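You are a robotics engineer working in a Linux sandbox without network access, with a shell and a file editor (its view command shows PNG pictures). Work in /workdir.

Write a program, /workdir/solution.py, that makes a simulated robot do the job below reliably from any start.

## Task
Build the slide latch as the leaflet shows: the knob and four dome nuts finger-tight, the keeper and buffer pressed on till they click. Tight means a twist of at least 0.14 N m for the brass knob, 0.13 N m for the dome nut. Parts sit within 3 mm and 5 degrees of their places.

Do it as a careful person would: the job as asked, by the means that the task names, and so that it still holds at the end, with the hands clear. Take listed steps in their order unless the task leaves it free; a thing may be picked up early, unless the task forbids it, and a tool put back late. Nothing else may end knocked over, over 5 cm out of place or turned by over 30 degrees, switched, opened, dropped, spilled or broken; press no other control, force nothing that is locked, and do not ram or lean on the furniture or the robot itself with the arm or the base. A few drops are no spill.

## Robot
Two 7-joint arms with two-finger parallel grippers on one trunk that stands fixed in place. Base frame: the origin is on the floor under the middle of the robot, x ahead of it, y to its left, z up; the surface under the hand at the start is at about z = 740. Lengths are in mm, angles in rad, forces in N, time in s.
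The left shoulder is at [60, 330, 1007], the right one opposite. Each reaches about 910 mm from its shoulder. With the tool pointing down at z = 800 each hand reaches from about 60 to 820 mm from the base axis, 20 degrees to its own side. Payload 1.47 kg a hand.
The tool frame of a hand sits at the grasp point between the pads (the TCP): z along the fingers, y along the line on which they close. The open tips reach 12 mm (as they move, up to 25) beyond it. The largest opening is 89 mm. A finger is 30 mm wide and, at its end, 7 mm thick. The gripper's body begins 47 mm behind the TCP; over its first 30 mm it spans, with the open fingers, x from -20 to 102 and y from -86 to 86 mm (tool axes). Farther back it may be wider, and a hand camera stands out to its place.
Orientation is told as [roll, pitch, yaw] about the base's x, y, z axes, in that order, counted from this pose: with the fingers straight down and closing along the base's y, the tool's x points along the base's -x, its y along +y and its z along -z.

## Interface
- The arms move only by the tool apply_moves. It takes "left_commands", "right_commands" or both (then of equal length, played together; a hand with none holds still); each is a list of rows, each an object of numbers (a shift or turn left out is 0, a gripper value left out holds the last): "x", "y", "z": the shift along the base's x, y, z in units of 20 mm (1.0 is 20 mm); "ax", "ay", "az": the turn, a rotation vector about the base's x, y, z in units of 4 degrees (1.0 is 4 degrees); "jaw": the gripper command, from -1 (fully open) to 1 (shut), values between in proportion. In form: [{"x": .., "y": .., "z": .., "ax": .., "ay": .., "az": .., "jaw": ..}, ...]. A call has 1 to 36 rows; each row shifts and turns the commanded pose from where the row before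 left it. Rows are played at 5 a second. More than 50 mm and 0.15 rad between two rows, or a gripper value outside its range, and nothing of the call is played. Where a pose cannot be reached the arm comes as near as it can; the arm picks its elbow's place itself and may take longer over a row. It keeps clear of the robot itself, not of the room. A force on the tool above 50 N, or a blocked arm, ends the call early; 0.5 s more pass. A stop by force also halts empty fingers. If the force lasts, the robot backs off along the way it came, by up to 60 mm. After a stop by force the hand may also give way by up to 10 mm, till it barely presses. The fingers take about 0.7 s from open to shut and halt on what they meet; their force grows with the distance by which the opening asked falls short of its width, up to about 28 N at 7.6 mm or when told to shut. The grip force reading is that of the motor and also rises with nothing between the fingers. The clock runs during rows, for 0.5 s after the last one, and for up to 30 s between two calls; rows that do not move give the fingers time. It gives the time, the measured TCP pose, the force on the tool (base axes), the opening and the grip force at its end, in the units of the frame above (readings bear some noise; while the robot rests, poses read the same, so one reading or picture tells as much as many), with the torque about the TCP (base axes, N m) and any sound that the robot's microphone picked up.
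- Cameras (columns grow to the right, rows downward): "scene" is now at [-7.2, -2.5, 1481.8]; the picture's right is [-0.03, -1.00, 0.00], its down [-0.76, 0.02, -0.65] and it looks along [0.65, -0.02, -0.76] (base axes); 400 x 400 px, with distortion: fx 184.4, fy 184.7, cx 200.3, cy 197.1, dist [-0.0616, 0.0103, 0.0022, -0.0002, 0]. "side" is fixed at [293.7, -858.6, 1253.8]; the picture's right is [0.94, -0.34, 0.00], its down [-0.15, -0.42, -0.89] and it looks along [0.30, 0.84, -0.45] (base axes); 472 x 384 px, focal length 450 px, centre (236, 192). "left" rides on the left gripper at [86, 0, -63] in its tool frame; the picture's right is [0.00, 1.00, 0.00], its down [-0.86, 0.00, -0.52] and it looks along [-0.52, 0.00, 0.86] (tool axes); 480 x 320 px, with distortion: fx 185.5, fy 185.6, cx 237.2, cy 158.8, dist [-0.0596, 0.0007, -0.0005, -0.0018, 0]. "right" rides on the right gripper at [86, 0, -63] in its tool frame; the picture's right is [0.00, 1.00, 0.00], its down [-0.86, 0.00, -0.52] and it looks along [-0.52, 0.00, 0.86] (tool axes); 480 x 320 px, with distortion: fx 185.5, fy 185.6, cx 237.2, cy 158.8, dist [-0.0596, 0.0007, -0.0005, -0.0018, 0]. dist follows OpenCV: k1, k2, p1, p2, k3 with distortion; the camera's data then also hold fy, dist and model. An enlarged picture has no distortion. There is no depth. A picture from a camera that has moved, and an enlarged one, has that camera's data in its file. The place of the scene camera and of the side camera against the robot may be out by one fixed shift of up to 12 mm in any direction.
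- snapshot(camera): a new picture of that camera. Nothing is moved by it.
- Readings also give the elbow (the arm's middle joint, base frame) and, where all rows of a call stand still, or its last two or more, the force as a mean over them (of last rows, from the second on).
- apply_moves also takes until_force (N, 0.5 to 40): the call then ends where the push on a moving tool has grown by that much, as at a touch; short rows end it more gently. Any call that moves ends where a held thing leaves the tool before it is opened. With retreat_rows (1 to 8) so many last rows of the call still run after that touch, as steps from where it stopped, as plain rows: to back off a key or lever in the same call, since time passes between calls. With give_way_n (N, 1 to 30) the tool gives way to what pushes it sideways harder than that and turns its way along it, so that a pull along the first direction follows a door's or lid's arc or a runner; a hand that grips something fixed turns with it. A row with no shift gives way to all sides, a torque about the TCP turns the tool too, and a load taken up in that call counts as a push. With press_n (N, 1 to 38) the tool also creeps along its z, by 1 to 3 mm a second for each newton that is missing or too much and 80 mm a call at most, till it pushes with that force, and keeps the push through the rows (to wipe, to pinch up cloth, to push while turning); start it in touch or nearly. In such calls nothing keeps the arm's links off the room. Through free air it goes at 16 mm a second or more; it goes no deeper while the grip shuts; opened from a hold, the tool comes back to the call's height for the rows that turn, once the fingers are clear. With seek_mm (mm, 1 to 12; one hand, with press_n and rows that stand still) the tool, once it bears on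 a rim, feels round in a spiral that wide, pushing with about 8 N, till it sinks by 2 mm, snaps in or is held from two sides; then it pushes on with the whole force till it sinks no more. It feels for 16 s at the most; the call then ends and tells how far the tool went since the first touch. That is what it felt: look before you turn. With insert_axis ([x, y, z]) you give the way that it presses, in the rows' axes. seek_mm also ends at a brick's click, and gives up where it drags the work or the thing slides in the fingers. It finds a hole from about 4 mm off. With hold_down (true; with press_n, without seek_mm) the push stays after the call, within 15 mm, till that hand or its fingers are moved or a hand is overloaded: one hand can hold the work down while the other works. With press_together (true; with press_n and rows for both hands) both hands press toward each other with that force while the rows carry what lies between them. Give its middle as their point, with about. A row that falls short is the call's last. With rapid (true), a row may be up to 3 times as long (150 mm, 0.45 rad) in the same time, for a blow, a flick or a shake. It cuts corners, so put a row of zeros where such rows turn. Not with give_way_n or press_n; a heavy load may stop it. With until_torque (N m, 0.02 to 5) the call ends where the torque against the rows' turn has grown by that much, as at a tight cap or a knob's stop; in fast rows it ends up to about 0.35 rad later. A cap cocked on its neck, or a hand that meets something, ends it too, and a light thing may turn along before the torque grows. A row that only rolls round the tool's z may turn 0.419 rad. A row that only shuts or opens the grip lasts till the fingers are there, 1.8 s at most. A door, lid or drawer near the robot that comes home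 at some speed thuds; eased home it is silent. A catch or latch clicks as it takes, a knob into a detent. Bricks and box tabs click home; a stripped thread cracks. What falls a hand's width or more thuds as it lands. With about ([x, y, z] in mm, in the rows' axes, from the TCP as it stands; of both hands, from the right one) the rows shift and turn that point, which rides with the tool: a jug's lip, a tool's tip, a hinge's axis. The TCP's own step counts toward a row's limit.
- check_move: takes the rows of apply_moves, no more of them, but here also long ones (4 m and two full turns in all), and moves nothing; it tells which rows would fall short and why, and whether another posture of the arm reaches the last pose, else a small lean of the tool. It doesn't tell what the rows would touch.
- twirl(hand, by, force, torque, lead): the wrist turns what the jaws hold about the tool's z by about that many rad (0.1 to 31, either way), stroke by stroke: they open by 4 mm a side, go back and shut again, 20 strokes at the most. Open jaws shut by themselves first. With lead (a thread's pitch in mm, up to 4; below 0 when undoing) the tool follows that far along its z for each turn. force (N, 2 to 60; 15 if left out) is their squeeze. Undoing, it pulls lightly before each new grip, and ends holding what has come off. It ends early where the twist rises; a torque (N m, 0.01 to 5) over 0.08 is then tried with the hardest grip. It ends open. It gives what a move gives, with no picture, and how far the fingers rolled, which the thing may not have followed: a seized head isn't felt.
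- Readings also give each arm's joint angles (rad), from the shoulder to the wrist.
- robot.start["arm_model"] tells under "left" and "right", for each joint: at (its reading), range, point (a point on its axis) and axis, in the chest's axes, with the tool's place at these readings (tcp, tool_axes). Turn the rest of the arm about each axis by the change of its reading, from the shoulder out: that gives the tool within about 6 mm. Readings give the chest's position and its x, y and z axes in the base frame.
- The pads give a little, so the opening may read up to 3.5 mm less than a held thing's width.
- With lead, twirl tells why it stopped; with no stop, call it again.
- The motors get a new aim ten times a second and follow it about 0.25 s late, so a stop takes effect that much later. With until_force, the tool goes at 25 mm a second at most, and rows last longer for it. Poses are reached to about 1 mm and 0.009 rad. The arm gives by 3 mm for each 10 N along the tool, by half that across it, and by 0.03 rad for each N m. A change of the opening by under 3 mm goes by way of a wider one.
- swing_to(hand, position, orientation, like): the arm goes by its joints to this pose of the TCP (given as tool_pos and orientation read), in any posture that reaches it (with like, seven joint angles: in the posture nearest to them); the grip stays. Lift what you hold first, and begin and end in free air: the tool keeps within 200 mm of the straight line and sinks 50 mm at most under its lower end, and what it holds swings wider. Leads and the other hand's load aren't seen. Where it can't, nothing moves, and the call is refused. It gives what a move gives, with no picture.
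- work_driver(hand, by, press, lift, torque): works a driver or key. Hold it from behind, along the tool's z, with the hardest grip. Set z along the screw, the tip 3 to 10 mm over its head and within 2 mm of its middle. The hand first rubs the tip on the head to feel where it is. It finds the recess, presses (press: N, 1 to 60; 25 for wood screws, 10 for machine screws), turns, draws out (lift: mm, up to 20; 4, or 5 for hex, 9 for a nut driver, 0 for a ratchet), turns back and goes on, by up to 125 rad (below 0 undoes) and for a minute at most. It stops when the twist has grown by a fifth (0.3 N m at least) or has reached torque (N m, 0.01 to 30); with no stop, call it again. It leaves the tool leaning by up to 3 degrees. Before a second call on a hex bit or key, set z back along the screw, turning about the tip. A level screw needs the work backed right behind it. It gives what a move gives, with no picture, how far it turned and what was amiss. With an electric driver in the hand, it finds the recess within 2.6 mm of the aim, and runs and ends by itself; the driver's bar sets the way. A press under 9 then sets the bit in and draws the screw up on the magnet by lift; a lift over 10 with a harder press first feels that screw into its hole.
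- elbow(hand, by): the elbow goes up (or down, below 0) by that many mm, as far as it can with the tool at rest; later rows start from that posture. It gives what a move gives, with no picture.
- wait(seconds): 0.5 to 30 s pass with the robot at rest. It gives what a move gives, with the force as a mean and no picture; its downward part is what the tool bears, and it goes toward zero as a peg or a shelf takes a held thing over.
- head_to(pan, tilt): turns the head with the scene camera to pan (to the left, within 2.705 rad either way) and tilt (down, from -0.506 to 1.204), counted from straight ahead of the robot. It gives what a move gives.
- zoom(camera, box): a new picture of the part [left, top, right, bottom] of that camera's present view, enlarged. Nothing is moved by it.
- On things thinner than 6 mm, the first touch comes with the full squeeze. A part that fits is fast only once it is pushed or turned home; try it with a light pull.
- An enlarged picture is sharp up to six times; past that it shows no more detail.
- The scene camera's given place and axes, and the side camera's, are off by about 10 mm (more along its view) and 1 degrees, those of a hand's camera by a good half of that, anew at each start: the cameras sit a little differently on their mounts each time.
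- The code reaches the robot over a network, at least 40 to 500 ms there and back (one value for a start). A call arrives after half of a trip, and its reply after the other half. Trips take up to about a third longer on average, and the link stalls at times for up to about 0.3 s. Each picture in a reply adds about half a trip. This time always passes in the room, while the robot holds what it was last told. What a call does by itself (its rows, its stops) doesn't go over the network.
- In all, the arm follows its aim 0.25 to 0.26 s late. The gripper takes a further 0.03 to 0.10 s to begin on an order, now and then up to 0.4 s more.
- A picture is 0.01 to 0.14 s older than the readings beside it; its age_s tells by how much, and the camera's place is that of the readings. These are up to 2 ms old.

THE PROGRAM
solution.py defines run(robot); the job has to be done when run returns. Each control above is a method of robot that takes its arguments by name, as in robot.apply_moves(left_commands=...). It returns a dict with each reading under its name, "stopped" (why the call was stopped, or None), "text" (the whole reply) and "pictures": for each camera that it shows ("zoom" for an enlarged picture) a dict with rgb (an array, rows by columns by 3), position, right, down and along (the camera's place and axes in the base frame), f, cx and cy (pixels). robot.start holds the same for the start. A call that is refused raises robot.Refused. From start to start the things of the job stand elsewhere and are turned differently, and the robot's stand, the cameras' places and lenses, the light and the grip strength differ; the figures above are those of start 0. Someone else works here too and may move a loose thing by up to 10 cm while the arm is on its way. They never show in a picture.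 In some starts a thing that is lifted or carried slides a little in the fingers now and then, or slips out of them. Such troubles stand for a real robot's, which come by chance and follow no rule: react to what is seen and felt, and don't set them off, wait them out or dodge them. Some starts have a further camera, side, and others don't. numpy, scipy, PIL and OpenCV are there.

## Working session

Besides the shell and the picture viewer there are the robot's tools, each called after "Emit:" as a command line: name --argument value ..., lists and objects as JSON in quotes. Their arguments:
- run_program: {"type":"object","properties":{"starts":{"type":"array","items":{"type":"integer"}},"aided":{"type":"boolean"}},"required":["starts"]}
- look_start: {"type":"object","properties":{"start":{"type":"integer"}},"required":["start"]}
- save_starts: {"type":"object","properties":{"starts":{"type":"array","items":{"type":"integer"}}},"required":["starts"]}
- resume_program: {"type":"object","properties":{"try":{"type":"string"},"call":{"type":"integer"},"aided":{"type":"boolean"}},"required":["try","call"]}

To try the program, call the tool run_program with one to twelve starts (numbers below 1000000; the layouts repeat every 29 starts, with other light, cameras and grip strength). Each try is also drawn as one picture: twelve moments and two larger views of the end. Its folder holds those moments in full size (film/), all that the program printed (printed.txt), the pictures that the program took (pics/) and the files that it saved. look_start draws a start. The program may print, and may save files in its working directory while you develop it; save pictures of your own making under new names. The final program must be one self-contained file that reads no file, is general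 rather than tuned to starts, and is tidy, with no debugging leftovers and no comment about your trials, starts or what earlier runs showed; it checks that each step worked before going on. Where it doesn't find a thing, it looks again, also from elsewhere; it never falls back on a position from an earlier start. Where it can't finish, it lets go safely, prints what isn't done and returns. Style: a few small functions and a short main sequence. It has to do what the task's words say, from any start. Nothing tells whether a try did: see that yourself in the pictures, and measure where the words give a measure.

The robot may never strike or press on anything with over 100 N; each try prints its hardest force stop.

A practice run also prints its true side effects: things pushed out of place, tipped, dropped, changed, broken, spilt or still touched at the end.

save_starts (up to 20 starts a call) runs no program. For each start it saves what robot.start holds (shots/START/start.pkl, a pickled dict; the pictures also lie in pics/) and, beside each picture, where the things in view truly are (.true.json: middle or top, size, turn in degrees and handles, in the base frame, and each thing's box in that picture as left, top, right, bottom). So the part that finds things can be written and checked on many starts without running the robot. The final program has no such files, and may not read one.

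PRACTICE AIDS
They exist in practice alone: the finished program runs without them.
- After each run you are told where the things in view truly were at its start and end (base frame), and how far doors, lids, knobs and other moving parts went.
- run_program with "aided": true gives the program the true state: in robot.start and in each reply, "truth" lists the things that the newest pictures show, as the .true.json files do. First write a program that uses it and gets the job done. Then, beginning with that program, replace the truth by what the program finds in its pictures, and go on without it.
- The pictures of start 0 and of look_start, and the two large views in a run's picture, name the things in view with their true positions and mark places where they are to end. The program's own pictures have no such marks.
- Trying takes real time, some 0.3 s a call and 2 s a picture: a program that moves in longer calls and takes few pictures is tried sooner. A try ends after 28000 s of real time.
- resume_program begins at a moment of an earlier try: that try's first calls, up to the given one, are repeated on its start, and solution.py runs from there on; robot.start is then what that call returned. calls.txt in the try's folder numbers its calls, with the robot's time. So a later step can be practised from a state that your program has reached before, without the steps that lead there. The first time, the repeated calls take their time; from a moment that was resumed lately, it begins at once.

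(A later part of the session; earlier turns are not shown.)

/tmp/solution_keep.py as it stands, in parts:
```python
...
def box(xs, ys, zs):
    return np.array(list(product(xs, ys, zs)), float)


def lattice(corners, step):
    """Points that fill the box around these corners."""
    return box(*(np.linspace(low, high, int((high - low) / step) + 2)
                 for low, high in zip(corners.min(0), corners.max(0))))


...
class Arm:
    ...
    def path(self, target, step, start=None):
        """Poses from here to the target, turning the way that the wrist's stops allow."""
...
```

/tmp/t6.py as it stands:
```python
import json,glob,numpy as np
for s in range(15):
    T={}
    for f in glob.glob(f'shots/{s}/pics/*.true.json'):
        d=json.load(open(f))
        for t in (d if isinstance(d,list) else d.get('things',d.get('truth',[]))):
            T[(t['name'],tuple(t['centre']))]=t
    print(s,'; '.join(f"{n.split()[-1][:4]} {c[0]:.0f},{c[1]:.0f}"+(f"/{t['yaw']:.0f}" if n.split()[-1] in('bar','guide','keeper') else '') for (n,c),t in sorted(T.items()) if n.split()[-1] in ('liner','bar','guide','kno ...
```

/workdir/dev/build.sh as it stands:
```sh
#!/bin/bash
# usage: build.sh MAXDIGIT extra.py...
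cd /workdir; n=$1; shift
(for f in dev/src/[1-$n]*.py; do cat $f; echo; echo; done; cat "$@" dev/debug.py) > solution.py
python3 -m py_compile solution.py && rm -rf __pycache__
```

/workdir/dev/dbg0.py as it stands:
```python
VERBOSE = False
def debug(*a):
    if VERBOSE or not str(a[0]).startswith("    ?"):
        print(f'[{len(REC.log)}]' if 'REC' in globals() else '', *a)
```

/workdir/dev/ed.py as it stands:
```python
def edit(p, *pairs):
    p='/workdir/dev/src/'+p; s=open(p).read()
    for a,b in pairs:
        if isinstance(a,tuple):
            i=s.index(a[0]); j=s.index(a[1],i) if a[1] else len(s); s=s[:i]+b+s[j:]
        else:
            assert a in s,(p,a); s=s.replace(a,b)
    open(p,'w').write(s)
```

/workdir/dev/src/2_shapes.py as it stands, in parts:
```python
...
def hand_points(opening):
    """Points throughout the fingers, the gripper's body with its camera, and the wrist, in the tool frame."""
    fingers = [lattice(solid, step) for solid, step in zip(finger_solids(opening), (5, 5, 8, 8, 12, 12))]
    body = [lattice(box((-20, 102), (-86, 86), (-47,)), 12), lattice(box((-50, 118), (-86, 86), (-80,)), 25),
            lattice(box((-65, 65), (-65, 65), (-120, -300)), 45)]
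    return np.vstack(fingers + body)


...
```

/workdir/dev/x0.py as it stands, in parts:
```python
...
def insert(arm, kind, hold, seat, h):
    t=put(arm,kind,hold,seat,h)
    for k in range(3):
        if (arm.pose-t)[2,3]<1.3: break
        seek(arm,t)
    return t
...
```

View /tmp/m.png

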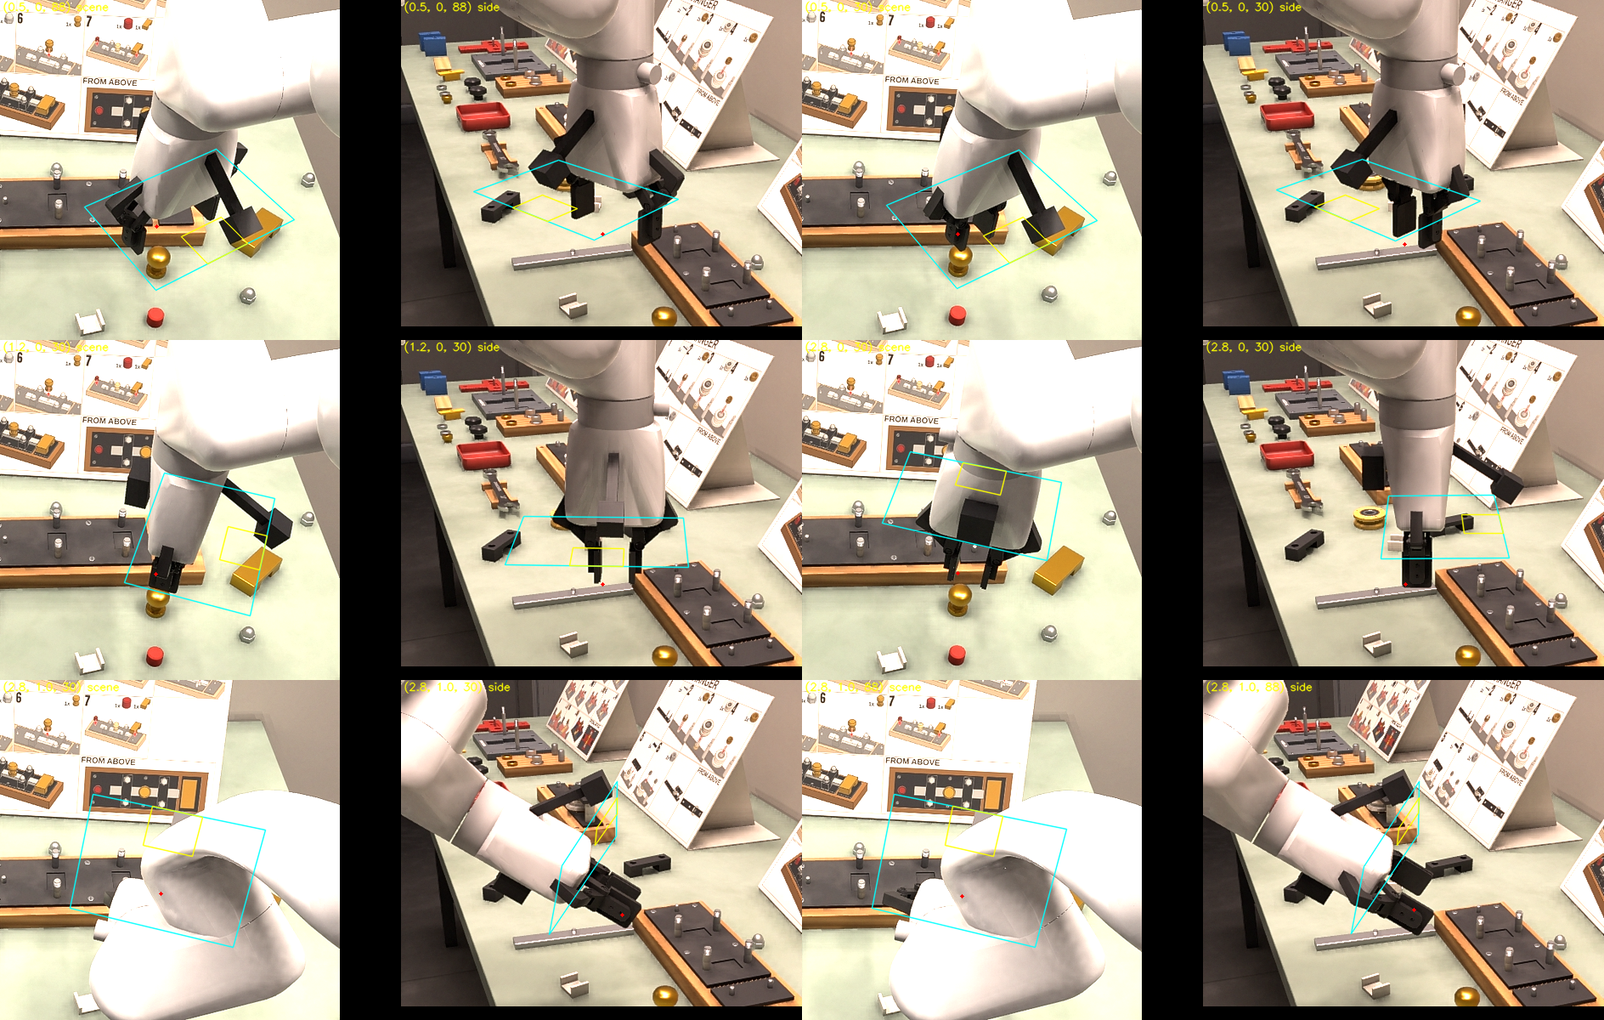

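```bash
cd /workdir && python3 - <<'EOF'
import sys; sys.path.insert(0,'dev')
from ed import edit
edit('2_shapes.py',(("    body = [lattice(box((-20, 102)","    return np.vstack(fingers + body)"),
'''    body = [lattice(box((-22, 22), (-86, 86), (-47, -77)), 16), lattice(box((66, 114), (-22, 22), (-50, -90)), 20),
            lattice(box((-62, 66), (-24, 24), (-82,)), 20), lattice(box((-40, 40), (-70, 70), (-100,)), 25),
            lattice(box((-65, 65), (-65, 65), (-135, -300)), 45)]
'''))
EOF
python3 dev/t6.py | head -5; cat dev/t_mc.py; cat dev/t_truth.py
```

```text
(np.float64(1.549772622104797), 7, 0.24, 'left', 1, np.float64(0.0), array([739.62, 105.55, 741.55]), array([-15.  , -22.  ,  24.86]), np.int64(0))
(np.float64(1.549772622104797), 15, 0.24, 'left', 1, np.float64(0.0), array([739.62, 105.55, 741.55]), array([-15.  , -22.  ,  24.86]), np.int64(0))
(np.float64(1.545657954346666), 7, 0.3, 'left', 1, np.float64(0.0), array([739.8 , 105.69, 741.55]), array([-15.  , -22.  ,  24.86]), np.int64(0))
(np.float64(1.545657954346666), 15, 0.3, 'left', 1, np.float64(0.0), array([739.8 , 105.69, 741.55]), array([-15.  , -22.  ,  24.86]), np.int64(0))
(np.float64(1.5406591832314689), 7, 0.36, 'left', 1, np.float64(0.0), array([740.01, 105.86, 741.54]), array([-15.  , -22.  ,  24.86]), np.int64(0))
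import sys,time; sys.path.insert(0,'/workdir/dev')
from load import *
exec(source(9)); exec(open('/workdir/dev/dbg0.py').read())
class Fake: start={}
arms=Link(Fake()).arms
rng=np.random.default_rng(int(sys.argv[1])); from collections import Counter; C=Counter()
t0=time.time()
while time.time()-t0<120:
    bx=rng.choice([525,575,625,675,725]); by=rng.choice([-130,-80,-30,20]); base=frame(bx,by,PLATE_Z,-PI/2); B=Bench(base)
    if bx==725 and by>-80: continue
    kind,seat=STEPS[rng.integers(12)]; seat=base@seat
    p=Part(kind,frame(bx+rng.uniform(-130,130),by+rng.uniform(-220,220),TABLE_Z,rng.uniform(0,2*PI)))
    pts=carry(p.pose,lattice(kind.bounds,4))[:,:2]-(bx,by); gap=np.hypot(*np.maximum(np.abs(pts)-(55,150),0).T).min()
    if not 1<gap<15: continue
    B.loose=[p]; pl=plan_pick(arms,Room(B,p),p,seat); C[kind.name,pl.cost<np.inf]+=1
    if pl.cost==np.inf: print(kind.name,bx,by,p.pose[:2,3].round(),round(np.degrees(wrap(yaw_of(p.pose),PI))),'gap',round(gap))
print(sorted(C.items()))
import sys,time,json,glob; sys.path.insert(0,'/workdir/dev')
from load import *
exec(source(9)); exec(open('/workdir/dev/dbg0.py').read())
class Fake: start={}
arms=Link(Fake()).arms
NAMES={'nylon liner':LINER,'slide bar':BAR,'bolt guide':GUIDE,'dome nut':NUT,'brass knob':KNOB,'rubber buffer':BUFFER,'brass keeper':KEEPER}
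def truth(s):
    T={}
    for f in glob.glob(f'/workdir/shots/{s}/pics/*.true.json'):
        d=json.load(open(f))
        for t in (d if isinstance(d,list) else d.get('things',d.get('truth',[]))): T[(t['name'],tuple(t['centre']))]=t
    return list(T.values())
def bench_of(s):
    T=truth(s); w=[t for t in T if t['name']=='cracked wheel']
    bx,by=(w[0]['centre'][0]+80,w[0]['centre'][1]-410) if w else (575,20)
    B=Bench(frame(bx,by,PLATE_Z,-PI/2)); B.table[int(750-bx):int(1330-bx),100:int(1040-by)]=1
    for t in T:
        if t['name'] in NAMES:
            k=NAMES[t['name']]; B.loose.append(Part(k,frame(*t['centre'][:2],TABLE_Z,np.radians(t['yaw']+(90 if k is BAR else 0)))))
    return B
if __name__=='__main__':
  for s in range(15):
    B=bench_of(s); out=[]; b=B.base[:2,3]
    gaps=[(round(np.hypot(*np.maximum(np.abs(carry(p.pose,lattice(p.kind.bounds,4))[:,:2]-b)-(55,150),0).T).min()),p.kind.name) for p in B.loose]
    for kind,seat in STEPS:
        seat=B.base@seat
        ps=[plan_pick(arms,Room(B,p),p,seat) for p in B.loose if p.kind is kind]
        if ps:
            p=min(ps,key=lambda p:p.cost); g=p.grip; B.loose.remove(p.part)
            if p.cost>2: out.append(f"{kind.name}{p.part.pose[:2,3].round()}"+(f"{g.arm.side[0]} t{g.tilt} a{g.aside} w{g.handle.width} {p.cost:.1f}" if g else 'INF %d'%np.degrees(yaw_of(p.part.pose))))
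        B.built.append(Part(kind,seat))
    print(s,b,sorted(gaps)[:3],out)
```

```bash
cd /workdir && (timeout 400 python3 dev/t_truth.py > /tmp/a.txt 2>&1 &) ; python3 dev/t_mc.py 1; sleep 5; cat /tmp/a.txt
```

```text
dome nut 725 -130 [798. -22.] -27 gap 6
buffer 675 20 [743.  18.] 17 gap 1
dome nut 725 -80 [794. -27.] -65 gap 1
dome nut 725 -80 [793.  35.] -77 gap 2
dome nut 725 -80 [798. -19.] 70 gap 5
dome nut 725 -80 [793.  25.] -8 gap 4
[(('buffer', False), 1), (('buffer', np.True_), 70), (('dome nut', False), 5), (('dome nut', np.True_), 316), (('guide', np.True_), 174), (('keeper', np.True_), 79), (('knob', np.True_), 78), (('liner', np.True_), 157), (('slide bar', np.True_), 37)]
0 [675. -80.] [(4, 'slide bar'), (21, 'knob'), (27, 'dome nut')] []
1 [675. -80.] [(1, 'liner'), (3, 'slide bar'), (42, 'dome nut')] ['liner[ 601. -123.]r t0 a0 w4 4.3', 'guide[770. 158.]l t0.12 a0 w80 4.8']
2 [675. -30.] [(0, 'knob'), (14, 'guide'), (19, 'buffer')] ['knob[746. -33.]r t0.3 a0 w30 2.6']
3 [525. -80.] [(5, 'guide'), (8, 'guide'), (19, 'buffer')] []
4 [575.  20.] [(0, 'slide bar'), (1, 'dome nut'), (28, 'liner')] ['slide bar[556.  32.]INF 178', 'dome nut[506. 110.]l t0 a-7 w18.5 4.6']
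5 [575. -30.] [(14, 'slide bar'), (30, 'liner'), (38, 'dome nut')] []
6 [675. -30.] [(17, 'liner'), (38, 'dome nut'), (51, 'guide')] []
7 [ 725. -130.] [(4, 'slide bar'), (8, 'knob'), (11, 'liner')] ['liner[832. 167.]l t0.48 a0 w4 5.6', 'slide bar[ 814. -107.]r t0.36 a0 w8 5.2', 'guide[724. 111.]l t0 a0 w24 4.1']
8 [ 575. -130.] [(3, 'slide bar'), (11, 'knob'), (19, 'keeper')] ['slide bar[491. -16.]r t0 a-7 w22 2.1']
9 [675. -30.] [(3, 'keeper'), (3, 'liner'), (9, 'slide bar')] ['liner[753.  88.]l t0.24 a7 w24 6.6', 'knob[ 865. -217.]r t0.48 a0 w30 5.6', 'keeper[587. -48.]r t0 a-7 w34 2.5']
10 [575. -80.] [(0, 'slide bar'), (18, 'liner'), (38, 'keeper')] []
11 [575.  20.] [(0, 'dome nut'), (0, 'dome nut'), (0, 'slide bar')] ['dome nut[ 524. -134.]r t0 a-15 w17 2.8', 'dome nut[545. -50.]INF -104']
12 [625.  20.] [(0, 'slide bar'), (16, 'dome nut'), (39, 'liner')] []
13 [675. -30.] [(1, 'keeper'), (14, 'dome nut'), (28, 'dome nut')] []
14 [575. -30.] [(11, 'dome nut'), (13, 'knob'), (28, 'guide')] []
```

```bash
cd /workdir && dev/build.sh 9 dev/dbg0.py
```

```text
(no output)
```

Emit:
run_program --starts '[1,2,3,4,5,7,8,9,10,11,12,13]' --aided true

```text
start 1: the program ran to its end; ended at 594 s after 385 calls; force stops 0; side effects: sl nut2 is still touched; picture: runs/025_start1/film.png
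truly, at the start (base frame, mm): nylon liner middle [601.0, -123.0, 748.0], turned 74.0 degrees; bolt guide middle [770.0, 158.0, 751.0], turned -180.0 degrees; nylon liner middle [694.0, 179.0, 748.0], turned -161.0 degrees; bolt guide middle [467.0, 164.0, 751.0], turned 172.0 degrees; slide bar middle [561.0, 37.0, 748.0], turned 41.0 degrees; brass knob middle [464.0, -324.0, 760.0], turned -23.0 degrees; dome nut middle [566.0, -293.0, 749.0], turned 80.0 degrees; dome nut middle [527.0, -95.0, 749.0], turned -97.0 degrees; dome nut middle [566.0, -198.0, 749.0], turned 157.0 degrees; brass keeper middle [756.0, -347.0, 751.0], turned 109.0 degrees; rubber buffer middle [613.0, 250.0, 749.0], turned 4.0 degrees; cracked wheel middle [595.0, 330.0, 751.0], turned -90.0 degrees; axle nut middle [670.0, 441.0, 826.0], turned -90.0 degrees
truly, at the end (base frame, mm): nylon liner middle [675.0, -126.0, 780.0], turned 90.0 degrees; bolt guide middle [675.0, -124.0, 786.0], turned 90.0 degrees; nylon liner middle [675.0, -35.0, 780.0], turned -90.0 degrees; bolt guide middle [675.0, -35.0, 786.0], turned 90.0 degrees; slide bar middle [675.0, -80.0, 785.0], turned 90.0 degrees; brass knob middle [464.0, -324.0, 760.0], turned -23.0 degrees; dome nut middle [703.0, -35.0, 813.0], turned 22.0 degrees; dome nut middle [342.0, -480.0, 976.0], turned -149.0 degrees; dome nut middle [520.0, -41.0, 749.0], turned 150.0 degrees; brass keeper middle [756.0, -347.0, 751.0], turned 109.0 degrees; rubber buffer middle [613.0, 250.0, 749.0], turned 4.0 degrees; combination spanner middle [510.0, 495.0, 757.0], turned -90.0 degrees; spanner rest middle [510.0, 495.0, 747.0], turned -90.0 degrees; axle nut middle [670.0, 505.0, 826.0], turned -90.0 degrees; axle nut middle [670.0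, 441.0, 826.0], turned -90.0 degrees; cheek plate middle [670.0, 473.0, 818.0], turned -90.0 degrees
uble: the right hand did not get where it should (stopped in row 5 (right hand): the held thing left the tool; the commanded pose is now the measured one).
[256]   spot dome nut right [ 566.02 -197.79] 0.82 [-0.16  1.44] 0.42 tilt 0.06 cost 0.8
[259]   spot dome nut right [ 565.69 -197.73] 0.77 [-0.33  0.07] 0.11 tilt 0.06 cost 0.8
[265]   taken 17.7 27.2 0.87 [-0.87 -0.08  0.3 ] [-0.32  0.1   0.33]
[268]   in hand 0.6 0.87 [-0.02 -0.01 -0.34] [ 0.02 -2.32 -0.01]
[276]   lower 4 [ 0.23  0.22 13.6 ] [1.3 0.1 1.7] []
[277]   turned [ 0.57  0.2  13.5 ] [-1.8 -0.3  3. ]
[278]   pull False 3.0
[282]   in hand 0.48 0.87 [0.02 0.   4.59] [-0.02  6.43  0.03]
Trouble: the dome nut sits askew in the fingers.
[282]   aside [520.   -40.02]
[285]   in hand 0.61 0.87 [ 0.   -0.   -0.47] [ 0.02  3.8  -0.05]
[295]   spot dome nut right [518.89 -40.99] 0.82 [-0.51 -0.1 ] 0.09 tilt 0.06 cost 0.8
[298]   spot dome nut right [518.94 -41.25] 0.82 [ 0.04 -0.26] 0.01 tilt 0.06 cost 0.8
[306]   taken 16.9 27.8 0.91 [-0.64 -0.02 -1.  ] [-0.53 -0.58 -0.99]
[309]   in hand 0.81 0.91 [0.56 0.01 0.57] [-0.04 93.6   0.08]
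[312]   in hand 0.86 0.91 [ 0.01 -0.   -0.02] [-0.05 -2.75  0.09]
[320]   lower 4 [ 0.5  -0.25 14.11] [-0.2 -0.7  1.4] []
[321]   turned [ 0.54 -0.23 14.  ] [-2.8 -1.5  3.8]
[322]   pull False 3.8
[326]   in hand 0.5 0.91 [-0.03  0.    5.53] [  0.02 -11.12  -0.02]
Trouble: the dome nut cannot be put down as it is held.
[326]   aside [520.   -40.02]
[329]   in hand 0.52 0.91 [-0.01  0.01 -0.08] [-0.   -0.76  0.  ]
[339]   spot dome nut right [526.69 -96.06] 0.87 [0.81 2.61] 0.08 tilt 0.06 cost 0.8
[342]   spot dome nut right [526.97 -96.08] 0.82 [ 0.28 -0.02] -0.01 tilt 0.06 cost 0.8
[348]   taken 16.8 28.0 0.88 [-0.74  0.02 -0.7 ] [ 0.15 -0.58 -0.65]
[351]   in hand 0.85 0.88 [0.07 0.03 0.08] [ 0.02 10.6   0.02]
[360]   lower 4 [ 0.65  0.04 13.5 ] [0.2 0.5 1.5] []
[361]   turned [ 0.93  0.07 13.6 ] [-1.5 -0.9  5.1]
[362]   pull False 5.1
[366]   in hand 0.51 0.88 [-0.02  0.01  5.47] [-0.02 -8.51 -0.  ]
[369]   in hand 0.52 0.88 [-0.01  0.04  0.22] [ 0.04 -2.74 -0.06]
[372]   lower 4 [1.55 0.89 8.4 ] [ 1.3 -1.5 -0.8] []
[373]   turned [1.44 0.31 8.2 ] [-0.2 -3.8  4.3]
[374]   pull False 4.3
[378]   in hand 0.53 0.88 [-0.04  0.01 -0.09] [-0.06 -4.59  0.02]
[381]   lower 4 [0.99 0.1  7.98] [1.6 1.2 1.9] []
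[382]   turned [ 1.15 -0.21  7.88] [ 0.4 -0.5  4.1]
[383]   pull False 4.1
Trouble: the dome nut does not go onto its seat.
giving up
calls 385 pictures 78 real s 885

start 2: the program ran to its end; ended at 569 s after 343 calls; force stops 0; side effects: sl nut1 is still touched; picture: runs/025_start2/film.png
truly, at the start (base frame, mm): nylon liner middle [498.0, -185.0, 748.0], turned -69.0 degrees; bolt guide middle [598.0, 157.0, 751.0], turned 73.0 degrees; nylon liner middle [492.0, 84.0, 748.0], turned 67.0 degrees; bolt guide middle [729.0, 297.0, 751.0], turned -17.0 degrees; slide bar middle [480.0, 232.0, 748.0], turned 99.0 degrees; brass knob middle [746.0, -33.0, 760.0], turned -78.0 degrees; dome nut middle [522.0, -294.0, 749.0], turned 81.0 degrees; dome nut middle [579.0, -131.0, 749.0], turned -59.0 degrees; dome nut middle [714.0, -315.0, 749.0], turned -118.0 degrees; dome nut middle [584.0, 18.0, 749.0], turned 110.0 degrees; brass keeper middle [621.0, -243.0, 751.0], turned 105.0 degrees; rubber buffer middle [715.0, 149.0, 749.0], turned -90.0 degrees; cracked wheel middle [595.0, 380.0, 751.0], turned -90.0 degrees
truly, at the end (base frame, mm): nylon liner middle [675.0, -76.0, 780.0], turned -90.0 degrees; bolt guide middle [674.0, 15.0, 786.0], turned 89.0 degrees; nylon liner middle [675.0, 15.0, 780.0], turned 90.0 degrees; bolt guide middle [675.0, -75.0, 786.0], turned -90.0 degrees; slide bar middle [675.0, -30.0, 785.0], turned 90.0 degrees; brass knob middle [746.0, -33.0, 760.0], turned -78.0 degrees; dome nut middle [703.0, -75.0, 813.0], turned 96.0 degrees; dome nut middle [338.0, -479.0, 967.0], turned -90.0 degrees; dome nut middle [714.0, -315.0, 749.0], turned -118.0 degrees; dome nut middle [703.0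, 15.0, 806.0], turned 9.0 degrees; brass keeper middle [621.0, -243.0, 751.0], turned 105.0 degrees; rubber buffer middle [715.0, 149.0, 749.0], turned -90.0 degrees; combination spanner middle [510.0, 545.0, 757.0], turned -90.0 degrees; spanner rest middle [510.0, 545.0, 747.0], turned -90.0 degrees; cracked wheel middle [595.0, 380.0, 751.0], turned -90.0 degrees; axle nut middle [670.0, 491.0, 826.0], turned -90.0 degrees
26] [ 0.37 -0.45  0.27]
[241]   in hand 0.81 0.8 [0.08 0.04 0.01] [ 0.05 13.55  0.  ]
[243]   lower 4 [ 0.2  -0.19  7.63] [ 0.4 -1.1 -0.3] []
[244]   turned [ 0.07 -0.34  7.43] [-2.2  1.3  3.6]
[245]   pull True 3.6
[247]   strokes left 0.12 120
[252]     stroke 0 16.9 [-1.   0.1  0. ] [-0.17 -0.02  0.42]
[254]     stroke 1 16.8 [-0.7 -1.1  0.8] [-0.97 -0.52  1.22]
[256]     stroke 2 16.9 [-0.7  0.1 -0.4] [-1.17 -0.72 -0.68]
[258]     stroke 3 16.7 [-2.5  2.4  1.2] [-0.07 -0.22 -0.08]
[260]     stroke 4 17.0 [-1.8  1.8  1.4] [-0.87 -0.72  0.12]
[262]     stroke 5 16.7 [-2.4  0.   0.4] [-1.67 -0.82  0.32]
[264]     stroke 6 16.8 [-0.7  1.  -0.5] [-1.47 -1.02 -0.38]
[270]   creep in vain 2.3 [0.04 0.08 0.01 0.07 0.03] 16.8
[272]     stroke 7 16.8 [-10.   10.9   2.5] [-1.67 -1.72  4.22]
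[274]     stroke 8 16.8 [ 1.1 -0.8  0.8] [-0.57 -0.42  0.72]
[276]     stroke 9 17.2 [-1.9  2.1  0.9] [-0.27 -0.32 -0.68]
[278]     stroke 10 16.9 [-0.2  1.6  0. ] [-1.57 -0.82 -0.28]
[280]     stroke 11 16.5 [-1.   0.6  0.5] [-0.47 -0.12 -0.68]
[282]     stroke 12 17.1 [-3.6  2.9  0.5] [0.53 0.28 0.62]
[284]     stroke 13 16.7 [-1.7  2.4 -0.1] [ 0.03 -0.02  0.62]
[286]     stroke 14 17.1 [ 0.6 -0.5  1.4] [0.13 0.28 0.12]
[290]   creep 0.94 [0.22 0.26 0.19] 17.1
[291]   tight after 4.82 turns
[294]   seen 0.91 [-0.12  0.31 -0.22] [ 1.03 -1.08 24.15]
[294] STEP dome nut [702.99 -74.97] t 494.6
[298]   spot dome nut right [ 521.93 -294.31] 0.7 [-1.4  -3.39] -0.04 tilt 0 cost 0.6
[301]   spot dome nut right [ 522.37 -294.26] 0.86 [0.44 0.05] -0.11 tilt 0 cost 0.6
[309]   taken 17.2 28.0 0.71 [ 0.63 -0.08  0.3 ] [ 0.31 -0.09  0.3 ]
[312]   in hand 0.75 0.71 [0.08 0.01 0.03] [-0.01 11.07  0.01]
[316]   lower 4 [-0.77 -0.3   7.7 ] [-1.3 -2.4 -0.1] []
[317]   turned [-0.77 -0.1   7.29] [-4.6 -4.6  3.9]
[318]   pull False 3.9
Trouble: the right hand did not get where it should (stopped in row 5 (right hand): the held thing left the tool; the commanded pose is now the measured one).
[326]   spot dome nut right [ 579.45 -131.26] 0.86 [1.67 2.56] -0.11 tilt 0 cost 0.6
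[329]   spot dome nut right [ 579.31 -131.24] 0.83 [-0.13  0.02] 0.01 tilt 0 cost 0.6
[338]   taken 16.8 27.8 0.77 [ 0.14 -0.09 -0.  ] [-0.21  0.3   0.  ]
[341]   in hand 0.53 0.77 [ 1.15 -0.   -0.59] [ -0.03 219.46   0.05]
Trouble: the dome nut cannot be put down as it is held.
Trouble: there is no room to set the dome nut down.
Trouble: there is no room to set the dome nut down.
giving up
calls 343 pictures 69 real s 848

start 3: the program ran to its end; ended at 1201 s after 661 calls; force stops 0; side effects: none; picture: runs/025_start3/film.png
truly, at the start (base frame, mm): nylon liner middle [283.0, -10.0, 748.0], turned -103.0 degrees; bolt guide middle [502.0, 120.0, 751.0], turned -165.0 degrees; nylon liner middle [373.0, -33.0, 748.0], turned 70.0 degrees; bolt guide middle [605.0, 89.0, 751.0], turned -12.0 degrees; slide bar middle [332.0, -175.0, 748.0], turned -98.0 degrees; brass knob middle [495.0, -291.0, 760.0], turned 24.0 degrees; dome nut middle [623.0, -8.0, 749.0], turned -162.0 degrees; dome nut middle [264.0, -271.0, 749.0], turned -40.0 degrees; dome nut middle [619.0, -283.0, 749.0], turned -44.0 degrees; dome nut middle [427.0, -124.0, 749.0], turned 176.0 degrees; brass keeper middle [411.0, 58.0, 751.0], turned 132.0 degrees; rubber buffer middle [439.0, -199.0, 749.0], turned -105.0 degrees; cracked wheel middle [445.0, 330.0, 751.0], turned -90.0 degrees; axle nut middle [520.0, 441.0, 826.0], turned -90.0 degrees; cheek plate middle [520.0, 473.0, 818.0], turned -90.0 degrees; axle nut middle [520.0, 505.0, 826.0], turned -90.0 degrees
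truly, at the end (base frame, mm): nylon liner middle [525.0, -126.0, 780.0], turned -90.0 degrees; bolt guide middle [524.0, -35.0, 786.0], turned -91.0 degrees; nylon liner middle [525.0, -35.0, 780.0], turned 90.0 degrees; bolt guide middle [525.0, -125.0, 786.0], turned -91.0 degrees; slide bar middle [525.0, -83.0, 785.0], turned -90.0 degrees; brass knob middle [525.0, -83.0, 813.0], turned 26.0 degrees; dome nut middle [497.0, -35.0, 806.0], turned -45.0 degrees; dome nut middle [497.0, -125.0, 806.0], turned 104.0 degrees; dome nut middle [553.0, -125.0, 806.0], turned 44.0 degrees; dome nut middle [553.0, -35.0, 806.0], turned -45.0 degrees; brass keeper middle [411.0, 58.0, 751.0], turned 132.0 degrees; rubber buffer middle [439.0, -199.0, 749.0], turned -105.0 degrees; combination spanner middle [360.0, 495.0, 757.0], turned -90.0 degrees; axle nut middle [520.0, 505.0, 826.0], turned -90.0 degrees; spanner rest middle [360.0, 495.0, 747.0], turned -90.0 degrees; axle nut middle [520.0, 441.0, 826.0], turned -90.0 degrees
troke 5 16.7 [0.1 1.1 0.2] [ 0.3   0.02 -0.89]
[378]     stroke 6 16.7 [-1.8 -2.1  1.2] [-0.9   0.72 -0.69]
[383]   creep 3.98 [0.06 0.23 0.27 0.26] 17.4
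[384]   tight after 4.63 turns
[388]   seen 0.94 [ 0.01  0.14 -0.15] [-1.75 -2.06 13.41]
[388] STEP dome nut [ 497.05 -125.02] t 725.0
[391]   spot dome nut right [ 263.68 -271.18] 0.88 [-1.76 -3.43] 0.35 tilt -0.24 cost 1.5
[394]   spot dome nut right [ 264.24 -271.03] 0.87 [0.56 0.16] 0.01 tilt -0.24 cost 1.5
[399]   taken 16.9 23.3 0.74 [ 0.56 -0.01 -0.39] [ 0.23 -0.34 -0.3 ]
[402]   in hand 0.79 0.74 [ 0.07  0.01 -0.02] [ 0.03  8.06 -0.05]
[405]   lower 4 [0.92 0.47 7.8 ] [ 0.7 -0.4  0.1] []
[406]   turned [ 1.08 -0.09  7.69] [-3.6 -2.9  2.9]
[407]   pull True 2.9
[409]   strokes right 0 180
[415]     stroke 0 16.7 [-1.9 -0.9  0.6] [-0.35  0.32 -0.39]
[417]     stroke 1 16.7 [-0.4 -0.8 -0.3] [-0.35  0.02 -1.09]
[419]     stroke 2 16.7 [2.7 1.1 0.8] [-0.55  0.92  1.21]
[421]     stroke 3 16.7 [-0.9 -1.8  0.3] [ 0.25 -0.58  0.91]
[423]     stroke 4 16.8 [2.5 1.9 0.2] [-0.05  0.12  0.41]
[425]     stroke 5 16.8 [2.9 3.1 0.6] [-0.25  0.22 -0.79]
[427]     stroke 6 16.7 [1.7 1.7 0. ] [ 0.05 -0.38 -0.79]
[429]     stroke 7 16.6 [ 1.2  0.2 -0.1] [-0.15 -0.08  1.21]
[431]     stroke 8 17.0 [ 0.  -0.6 -0.3] [ 0.45 -1.08  0.91]
[433]     stroke 9 16.9 [-0.3 -0.1  0.6] [ 0.55 -0.68 -0.39]
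[437]   creep 0.87 [0.25 0.31 0.27] 17.4
[438]   tight after 4.64 turns
[442]   seen 0.88 [-0.23 -0.13 -0.21] [1.3  0.28 9.93]
[442] STEP knob [525.08 -80.03] t 845.8
[445]   bar 0.39 [0.62 0.39 0.  ]
[448]   spot knob right [ 495.17 -291.53] 0.92 [-0.04 -0.38] 0.0 tilt 0 cost 0.3
[451]   spot knob right [ 495.35 -291.34] 0.95 [0.17 0.19] 0.0 tilt 0 cost 0.3
[456]   taken 29.7 24.0 0.84 [ 0.17 -0.14 -0.16] [ 0.13 -0.43 -0.16]
[459]   in hand 0.85 0.84 [-0.18 -0.02  0.01] [ 0.02 -6.16 -0.  ]
[466]   lower 4 [ 0.2  -0.91  6.5 ] [ 0.1 -0.3  1. ] []
[467]   turned [ 0.32 -0.99  6.39] [-0.4  0.6  3.6]
[468]   pull False 3.6
Trouble: the right hand did not get where it should (stopped in row 1 (right hand): the held thing left the tool; the commanded pose is now the measured one).
[536] survey [('keeper', 411, 58), ('buffer', 439, -198)]
Trouble: no knob is to be seen.
[592] survey [('keeper', 360, 441), ('buffer', 439, -199), ('keeper', 411, 58)]
Trouble: no knob is to be seen.
[659] survey [('buffer', 439, -199), ('keeper', 357, 445), ('keeper', 411, 58)]
Trouble: no knob is to be seen.
giving up
calls 661 pictures 127 real s 1668

start 4: the program ran to its end; ended at 1132 s after 658 calls; force stops 0; side effects: none; picture: runs/025_start4/film.png
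truly, at the start (base frame, mm): nylon liner middle [476.0, 53.0, 748.0], turned -87.0 degrees; bolt guide middle [632.0, 363.0, 751.0], turned -135.0 degrees; nylon liner middle [390.0, 239.0, 748.0], turned -24.0 degrees; bolt guide middle [700.0, 217.0, 751.0], turned -101.0 degrees; slide bar middle [556.0, 32.0, 748.0], turned 88.0 degrees; brass knob middle [684.0, -200.0, 760.0], turned 9.0 degrees; dome nut middle [506.0, 110.0, 749.0], turned -121.0 degrees; dome nut middle [494.0, -275.0, 749.0], turned 152.0 degrees; dome nut middle [443.0, -271.0, 749.0], turned 171.0 degrees; brass keeper middle [451.0, -154.0, 751.0], turned 129.0 degrees; rubber buffer middle [452.0, 253.0, 749.0], turned 52.0 degrees
truly, at the end (base frame, mm): nylon liner middle [626.0, 15.0, 780.0], turned -90.0 degrees; bolt guide middle [625.0, 15.0, 786.0], turned -90.0 degrees; nylon liner middle [625.0, -75.0, 780.0], turned -90.0 degrees; bolt guide middle [625.0, -75.0, 786.0], turned -90.0 degrees; slide bar middle [626.0, -30.0, 785.0], turned 90.0 degrees; brass knob middle [626.0, -30.0, 813.0], turned 68.0 degrees; dome nut middle [653.0, 15.0, 806.0], turned 17.0 degrees; dome nut middle [597.0, 15.0, 806.0], turned -52.0 degrees; dome nut middle [653.0, -75.0, 806.0], turned -80.0 degrees; brass keeper middle [451.0, -154.0, 751.0], turned 129.0 degrees; rubber buffer middle [452.0, 253.0, 749.0], turned 52.0 degrees; combination spanner middle [460.0, 545.0, 757.0], turned -90.0 degrees; spanner rest middle [460.0, 545.0, 747.0], turned -90.0 degrees; axle nut middle [620.0, 491.0, 826.0], turned -90.0 degrees; cracked wheel middle [545.0, 380.0, 751.0], turned -90.0 degrees; cheek plate middle [620.0, 523.0, 818.0], turned -90.0 degrees
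353]     stroke 5 17.0 [ 2.9 -0.4 -0.3] [ 0.15  0.94 -0.32]
[355]     stroke 6 16.6 [ 2.3 -0.7  0.3] [0.05 0.64 1.28]
[359]   creep 4.16 [0.18 0.22 0.18] 18.1
[360]   tight after 4.66 turns
[363]   seen 0.82 [ 0.28  0.07 -0.02] [-1.27 -0.78 19.74]
[363] STEP dome nut [597.   -75.04] t 636.9
[368]   spot dome nut right [698.75 -43.7 ] 0.63 [1.01 1.69] -0.29 tilt 0 cost 1.5
[371]   spot dome nut right [698.32 -43.9 ] 0.67 [-0.42 -0.2 ] 0.09 tilt 0.06 cost 1.7
[377]   taken 17.3 22.6 0.78 [-2.1   0.02  0.16] [-0.5   0.26  0.25]
[380]   in hand 0.86 0.78 [0.07 0.02 0.06] [ 0.03 11.28 -0.07]
[387]   lower 4 [0.24 0.07 7.43] [ 0.3 -0.6  0.1] []
[388]   turned [ 0.06 -0.04  7.44] [-2.1 -0.7  3.7]
[389]   pull True 3.7
[391]   strokes right 0 180
[396]     stroke 0 16.7 [0.3 0.2 0.2] [ 0.3  -0.56  0.18]
[398]     stroke 1 17.0 [-0.7 -1.5  0.1] [ 0.7  -1.26 -0.92]
[400]     stroke 2 16.6 [-3.4 -2.1  0.8] [ 0.8  -1.36  0.18]
[402]     stroke 3 16.8 [-2.5 -2.2 -0.1] [ 1.2  -1.86  0.28]
[404]     stroke 4 16.7 [-1.2  0.3  0.1] [-0.4   1.34 -0.42]
[406]     stroke 5 17.4 [0.2 0.8 0.6] [-0.3   0.34  0.48]
[408]     stroke 6 16.9 [-0.6 -0.4  1.2] [-0.1   0.04 -0.72]
[410]     stroke 7 17.1 [0.1 0.  2.4] [-0.2   0.24 -1.02]
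[412]     stroke 8 16.7 [-0.8  0.7  1.4] [ 0.4  -0.66 -0.82]
[414]     stroke 9 16.9 [ 0.9  1.  -0.7] [-0.1  -0.06 -0.42]
[418]   creep 0.9 [0.17 0.25 0.22] 18.1
[419]   tight after 4.64 turns
[422]   seen 0.85 [-0.18 -0.12 -0.11] [ 1.56  1.44 25.77]
[422] STEP knob [624.98 -30.02] t 762.4
[425]   bar 0.4 [-0.12 -0.26  0.  ]
[428]   spot knob right [ 684.32 -199.99] 0.85 [-0.07  1.19] -0.0 tilt 0 cost 0.7
[431]   spot knob right [ 684.01 -200.02] 0.87 [-0.31 -0.03] -0.0 tilt 0 cost 0.7
[436]   taken 29.6 22.0 0.84 [ 0.59 -0.01 -0.66] [ 0.3  -0.06 -0.66]
[439]   in hand 0.89 0.84 [-0.15  0.03  0.04] [ 0.11 -6.65  0.  ]
[444]   lower 4 [0.98 0.5  6.34] [ 0.3  1.  -0.4] []
[445]   turned [1.17 0.3  6.24] [-0.4 -0.9  3. ]
[446]   pull False 3.0
Trouble: the right hand did not get where it should (stopped in row 4 (right hand): the held thing left the tool; the commanded pose is now the measured one).
[520] survey [('buffer', 452, 253), ('keeper', 451, -154)]
Trouble: no knob is to be seen.
[582] survey [('buffer', 452, 254), ('keeper', 459, 492), ('keeper', 451, -154)]
Trouble: no knob is to be seen.
[657] survey [('buffer', 452, 253), ('keeper', 459, 492), ('keeper', 451, -154)]
Trouble: no knob is to be seen.
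giving up
calls 658 pictures 134 real s 1612

start 5: the program ran to its end; ended at 1168 s after 602 calls; force stops 0; side effects: none; picture: runs/025_start5/film.png
truly, at the start (base frame, mm): nylon liner middle [665.0, 147.0, 748.0], turned 18.0 degrees; bolt guide middle [359.0, 270.0, 751.0], turned 65.0 degrees; nylon liner middle [489.0, 216.0, 748.0], turned -114.0 degrees; bolt guide middle [685.0, 255.0, 751.0], turned -150.0 degrees; slide bar middle [486.0, -62.0, 748.0], turned 84.0 degrees; brass knob middle [417.0, -217.0, 760.0], turned 34.0 degrees; dome nut middle [617.0, -251.0, 749.0], turned 19.0 degrees; dome nut middle [382.0, -325.0, 749.0], turned -96.0 degrees; dome nut middle [368.0, -277.0, 749.0], turned 123.0 degrees; dome nut middle [681.0, -160.0, 749.0], turned 137.0 degrees; brass keeper middle [357.0, -59.0, 751.0], turned 63.0 degrees; rubber buffer middle [711.0, 27.0, 749.0], turned 177.0 degrees; cracked wheel middle [495.0, 380.0, 751.0], turned -90.0 degrees
truly, at the end (base frame, mm): nylon liner middle [574.0, -75.0, 780.0], turned -91.0 degrees; bolt guide middle [575.0, -75.0, 786.0], turned 89.0 degrees; nylon liner middle [575.0, 15.0, 780.0], turned -91.0 degrees; bolt guide middle [575.0, 15.0, 786.0], turned -90.0 degrees; slide bar middle [575.0, -30.0, 785.0], turned 89.0 degrees; brass knob middle [575.0, -30.0, 807.0], turned 110.0 degrees; dome nut middle [547.0, 15.0, 806.0], turned 132.0 degrees; dome nut middle [603.0, -75.0, 806.0], turned 45.0 degrees; dome nut middle [603.0, 15.0, 806.0], turned -109.0 degrees; dome nut middle [547.0, -75.0, 806.0], turned -137.0 degrees; brass keeper middle [575.0, -138.0, 786.0], turned 90.0 degrees; rubber buffer middle [575.0, 86.0, 784.0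], turned -125.0 degrees; combination spanner middle [410.0, 545.0, 757.0], turned -90.0 degrees; spanner rest middle [410.0, 545.0, 747.0], turned -90.0 degrees; axle nut middle [570.0, 491.0, 826.0], turned -90.0 degrees; cheek plate middle [570.0, 523.0, 818.0], turned -90.0 degrees
[-0.1 -0.3 -0.3] [ 0.74 -0.06 -0.77]
[486]     stroke 4 29.4 [ 0.9 -0.5  0. ] [ 0.34 -0.16 -0.47]
[488]     stroke 5 29.2 [ 0.7 -0.6 -0.5] [-0.26 -0.26  0.23]
[490]     stroke 6 29.5 [-1.1 -0.2  1.3] [0.04 0.94 0.33]
[492]     stroke 7 29.5 [1.1 2.  0.5] [ 0.44 -1.26  0.33]
[497]   creep 0.91 [0.13 0.22 0.22 0.24] 29.2
[498]   tight after 4.81 turns
[501]   seen 0.86 [0.21 0.45 0.27] [ 1.77 -0.92  0.3 ]
[501] STEP buffer [575.09  85.91] t 1000.8
[505]   spot buffer left [711.16  27.33] 0.91 [0.64 0.65] 0.0 tilt -0.24 cost 2.9
[508]   spot buffer left [710.67  27.11] 0.89 [-0.49 -0.22] -0.0 tilt -0.24 cost 2.9
[511]   spot buffer left [710.79  27.  ] 0.87 [ 0.12 -0.11] -0.0 tilt -0.12 cost 2.6
[515]   spot buffer left [710.93  27.07] 0.92 [0.14 0.08] -0.0 tilt -0.24 cost 2.9
[522]   taken 19.6 27.9 0.89 [-0.64 -0.14  0.32] [ 0.14 -0.35  0.13]
[525]   in hand 0.81 0.89 [-0.11 -0.   -0.  ] [ 0.02 -8.72 -0.01]
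[532]   lower 5 [0.19 0.45 9.12] [-0.8 -0.3  0.4] []
[533]   lower 9 [0.24 0.12 8.02] [0.4 0.6 0. ] []
[534]   lower 12 [ 0.1   0.29 -0.07] [-5.   1.9  8.9] []
[535]   lower 15 [ 0.19  0.05 -2.08] [-12.5   6.1  20.4] ['snap']
[536]   pull False 20.4
[540]   in hand 0.21 0.89 [ 0.89 -0.01 -1.17] [ -0.02 104.88  -0.01]
Trouble: the buffer sits askew in the fingers.
[540]   aside [445.06 -15.05]
[543]   in hand 0.27 0.89 [ 0.84 -0.02 -1.18] [ -0.07 100.44  -0.01]
[554]   spot buffer left [446.49 -14.75] 0.91 [-0.56  0.59] -0.0 tilt 0 cost 0.3
[557]   spot buffer left [446.5  -14.95] 0.93 [ 0.01 -0.2 ] 0.0 tilt 0 cost 0.3
[563]   taken 19.4 27.5 0.83 [-0.47 -0.16  0.4 ] [0.24 0.13 0.4 ]
[566]   in hand 0.78 0.83 [-0.11  0.02  0.03] [  0.   -12.71  -0.  ]
[569]   lower 5 [-0.33  0.89  7.45] [0.3 0.6 0.3] []
[570]   lower 9 [-0.63  0.99 -0.95] [-0.3 -0.2 -0.1] ['snap']
[571]   pull True 0.0
[575]   seen 0.88 [-0.04  0.7  -0.18] [-1.08 -1.09 -0.07]
[575] STEP keeper [ 575.03 -138.09] t 1120.6
[579]   spot keeper right [356.54 -59.38] 0.9 [ 0.06 -0.66] 0.0 tilt 0 cost 0.5
[582]   spot keeper right [356.66 -59.46] 0.88 [ 0.13 -0.08] 0.0 tilt 0 cost 0.5
[588]   taken 33.9 28.3 0.67 [-0.49  0.28  0.11] [-0.58  0.49  0.11]
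[591]   in hand 0.91 0.67 [ 0.08 -0.11  0.4 ] [ 0.12  7.88 -0.85]
[593]   lower 5 [0.48 0.12 0.89] [-0.4 -0.1 -2.7] []
[594]   lower 9 [0.3  0.21 0.79] [-1.5 -0.6 -2.8] []
[595]   lower 12 [-0.22 -0.09 -0.41] [ 0.4  0.  -2.8] ['snap']
[596]   pull True 0.0
[601]   seen 0.87 [-0.49 -0.2  -1.01] [-2.47 -4.6   2.95]
calls 602 pictures 96 real s 1605

start 7: the program ran to its end; ended at 690 s after 437 calls; force stops 0; side effects: sl nut0 is still touched; picture: runs/025_start7/film.png
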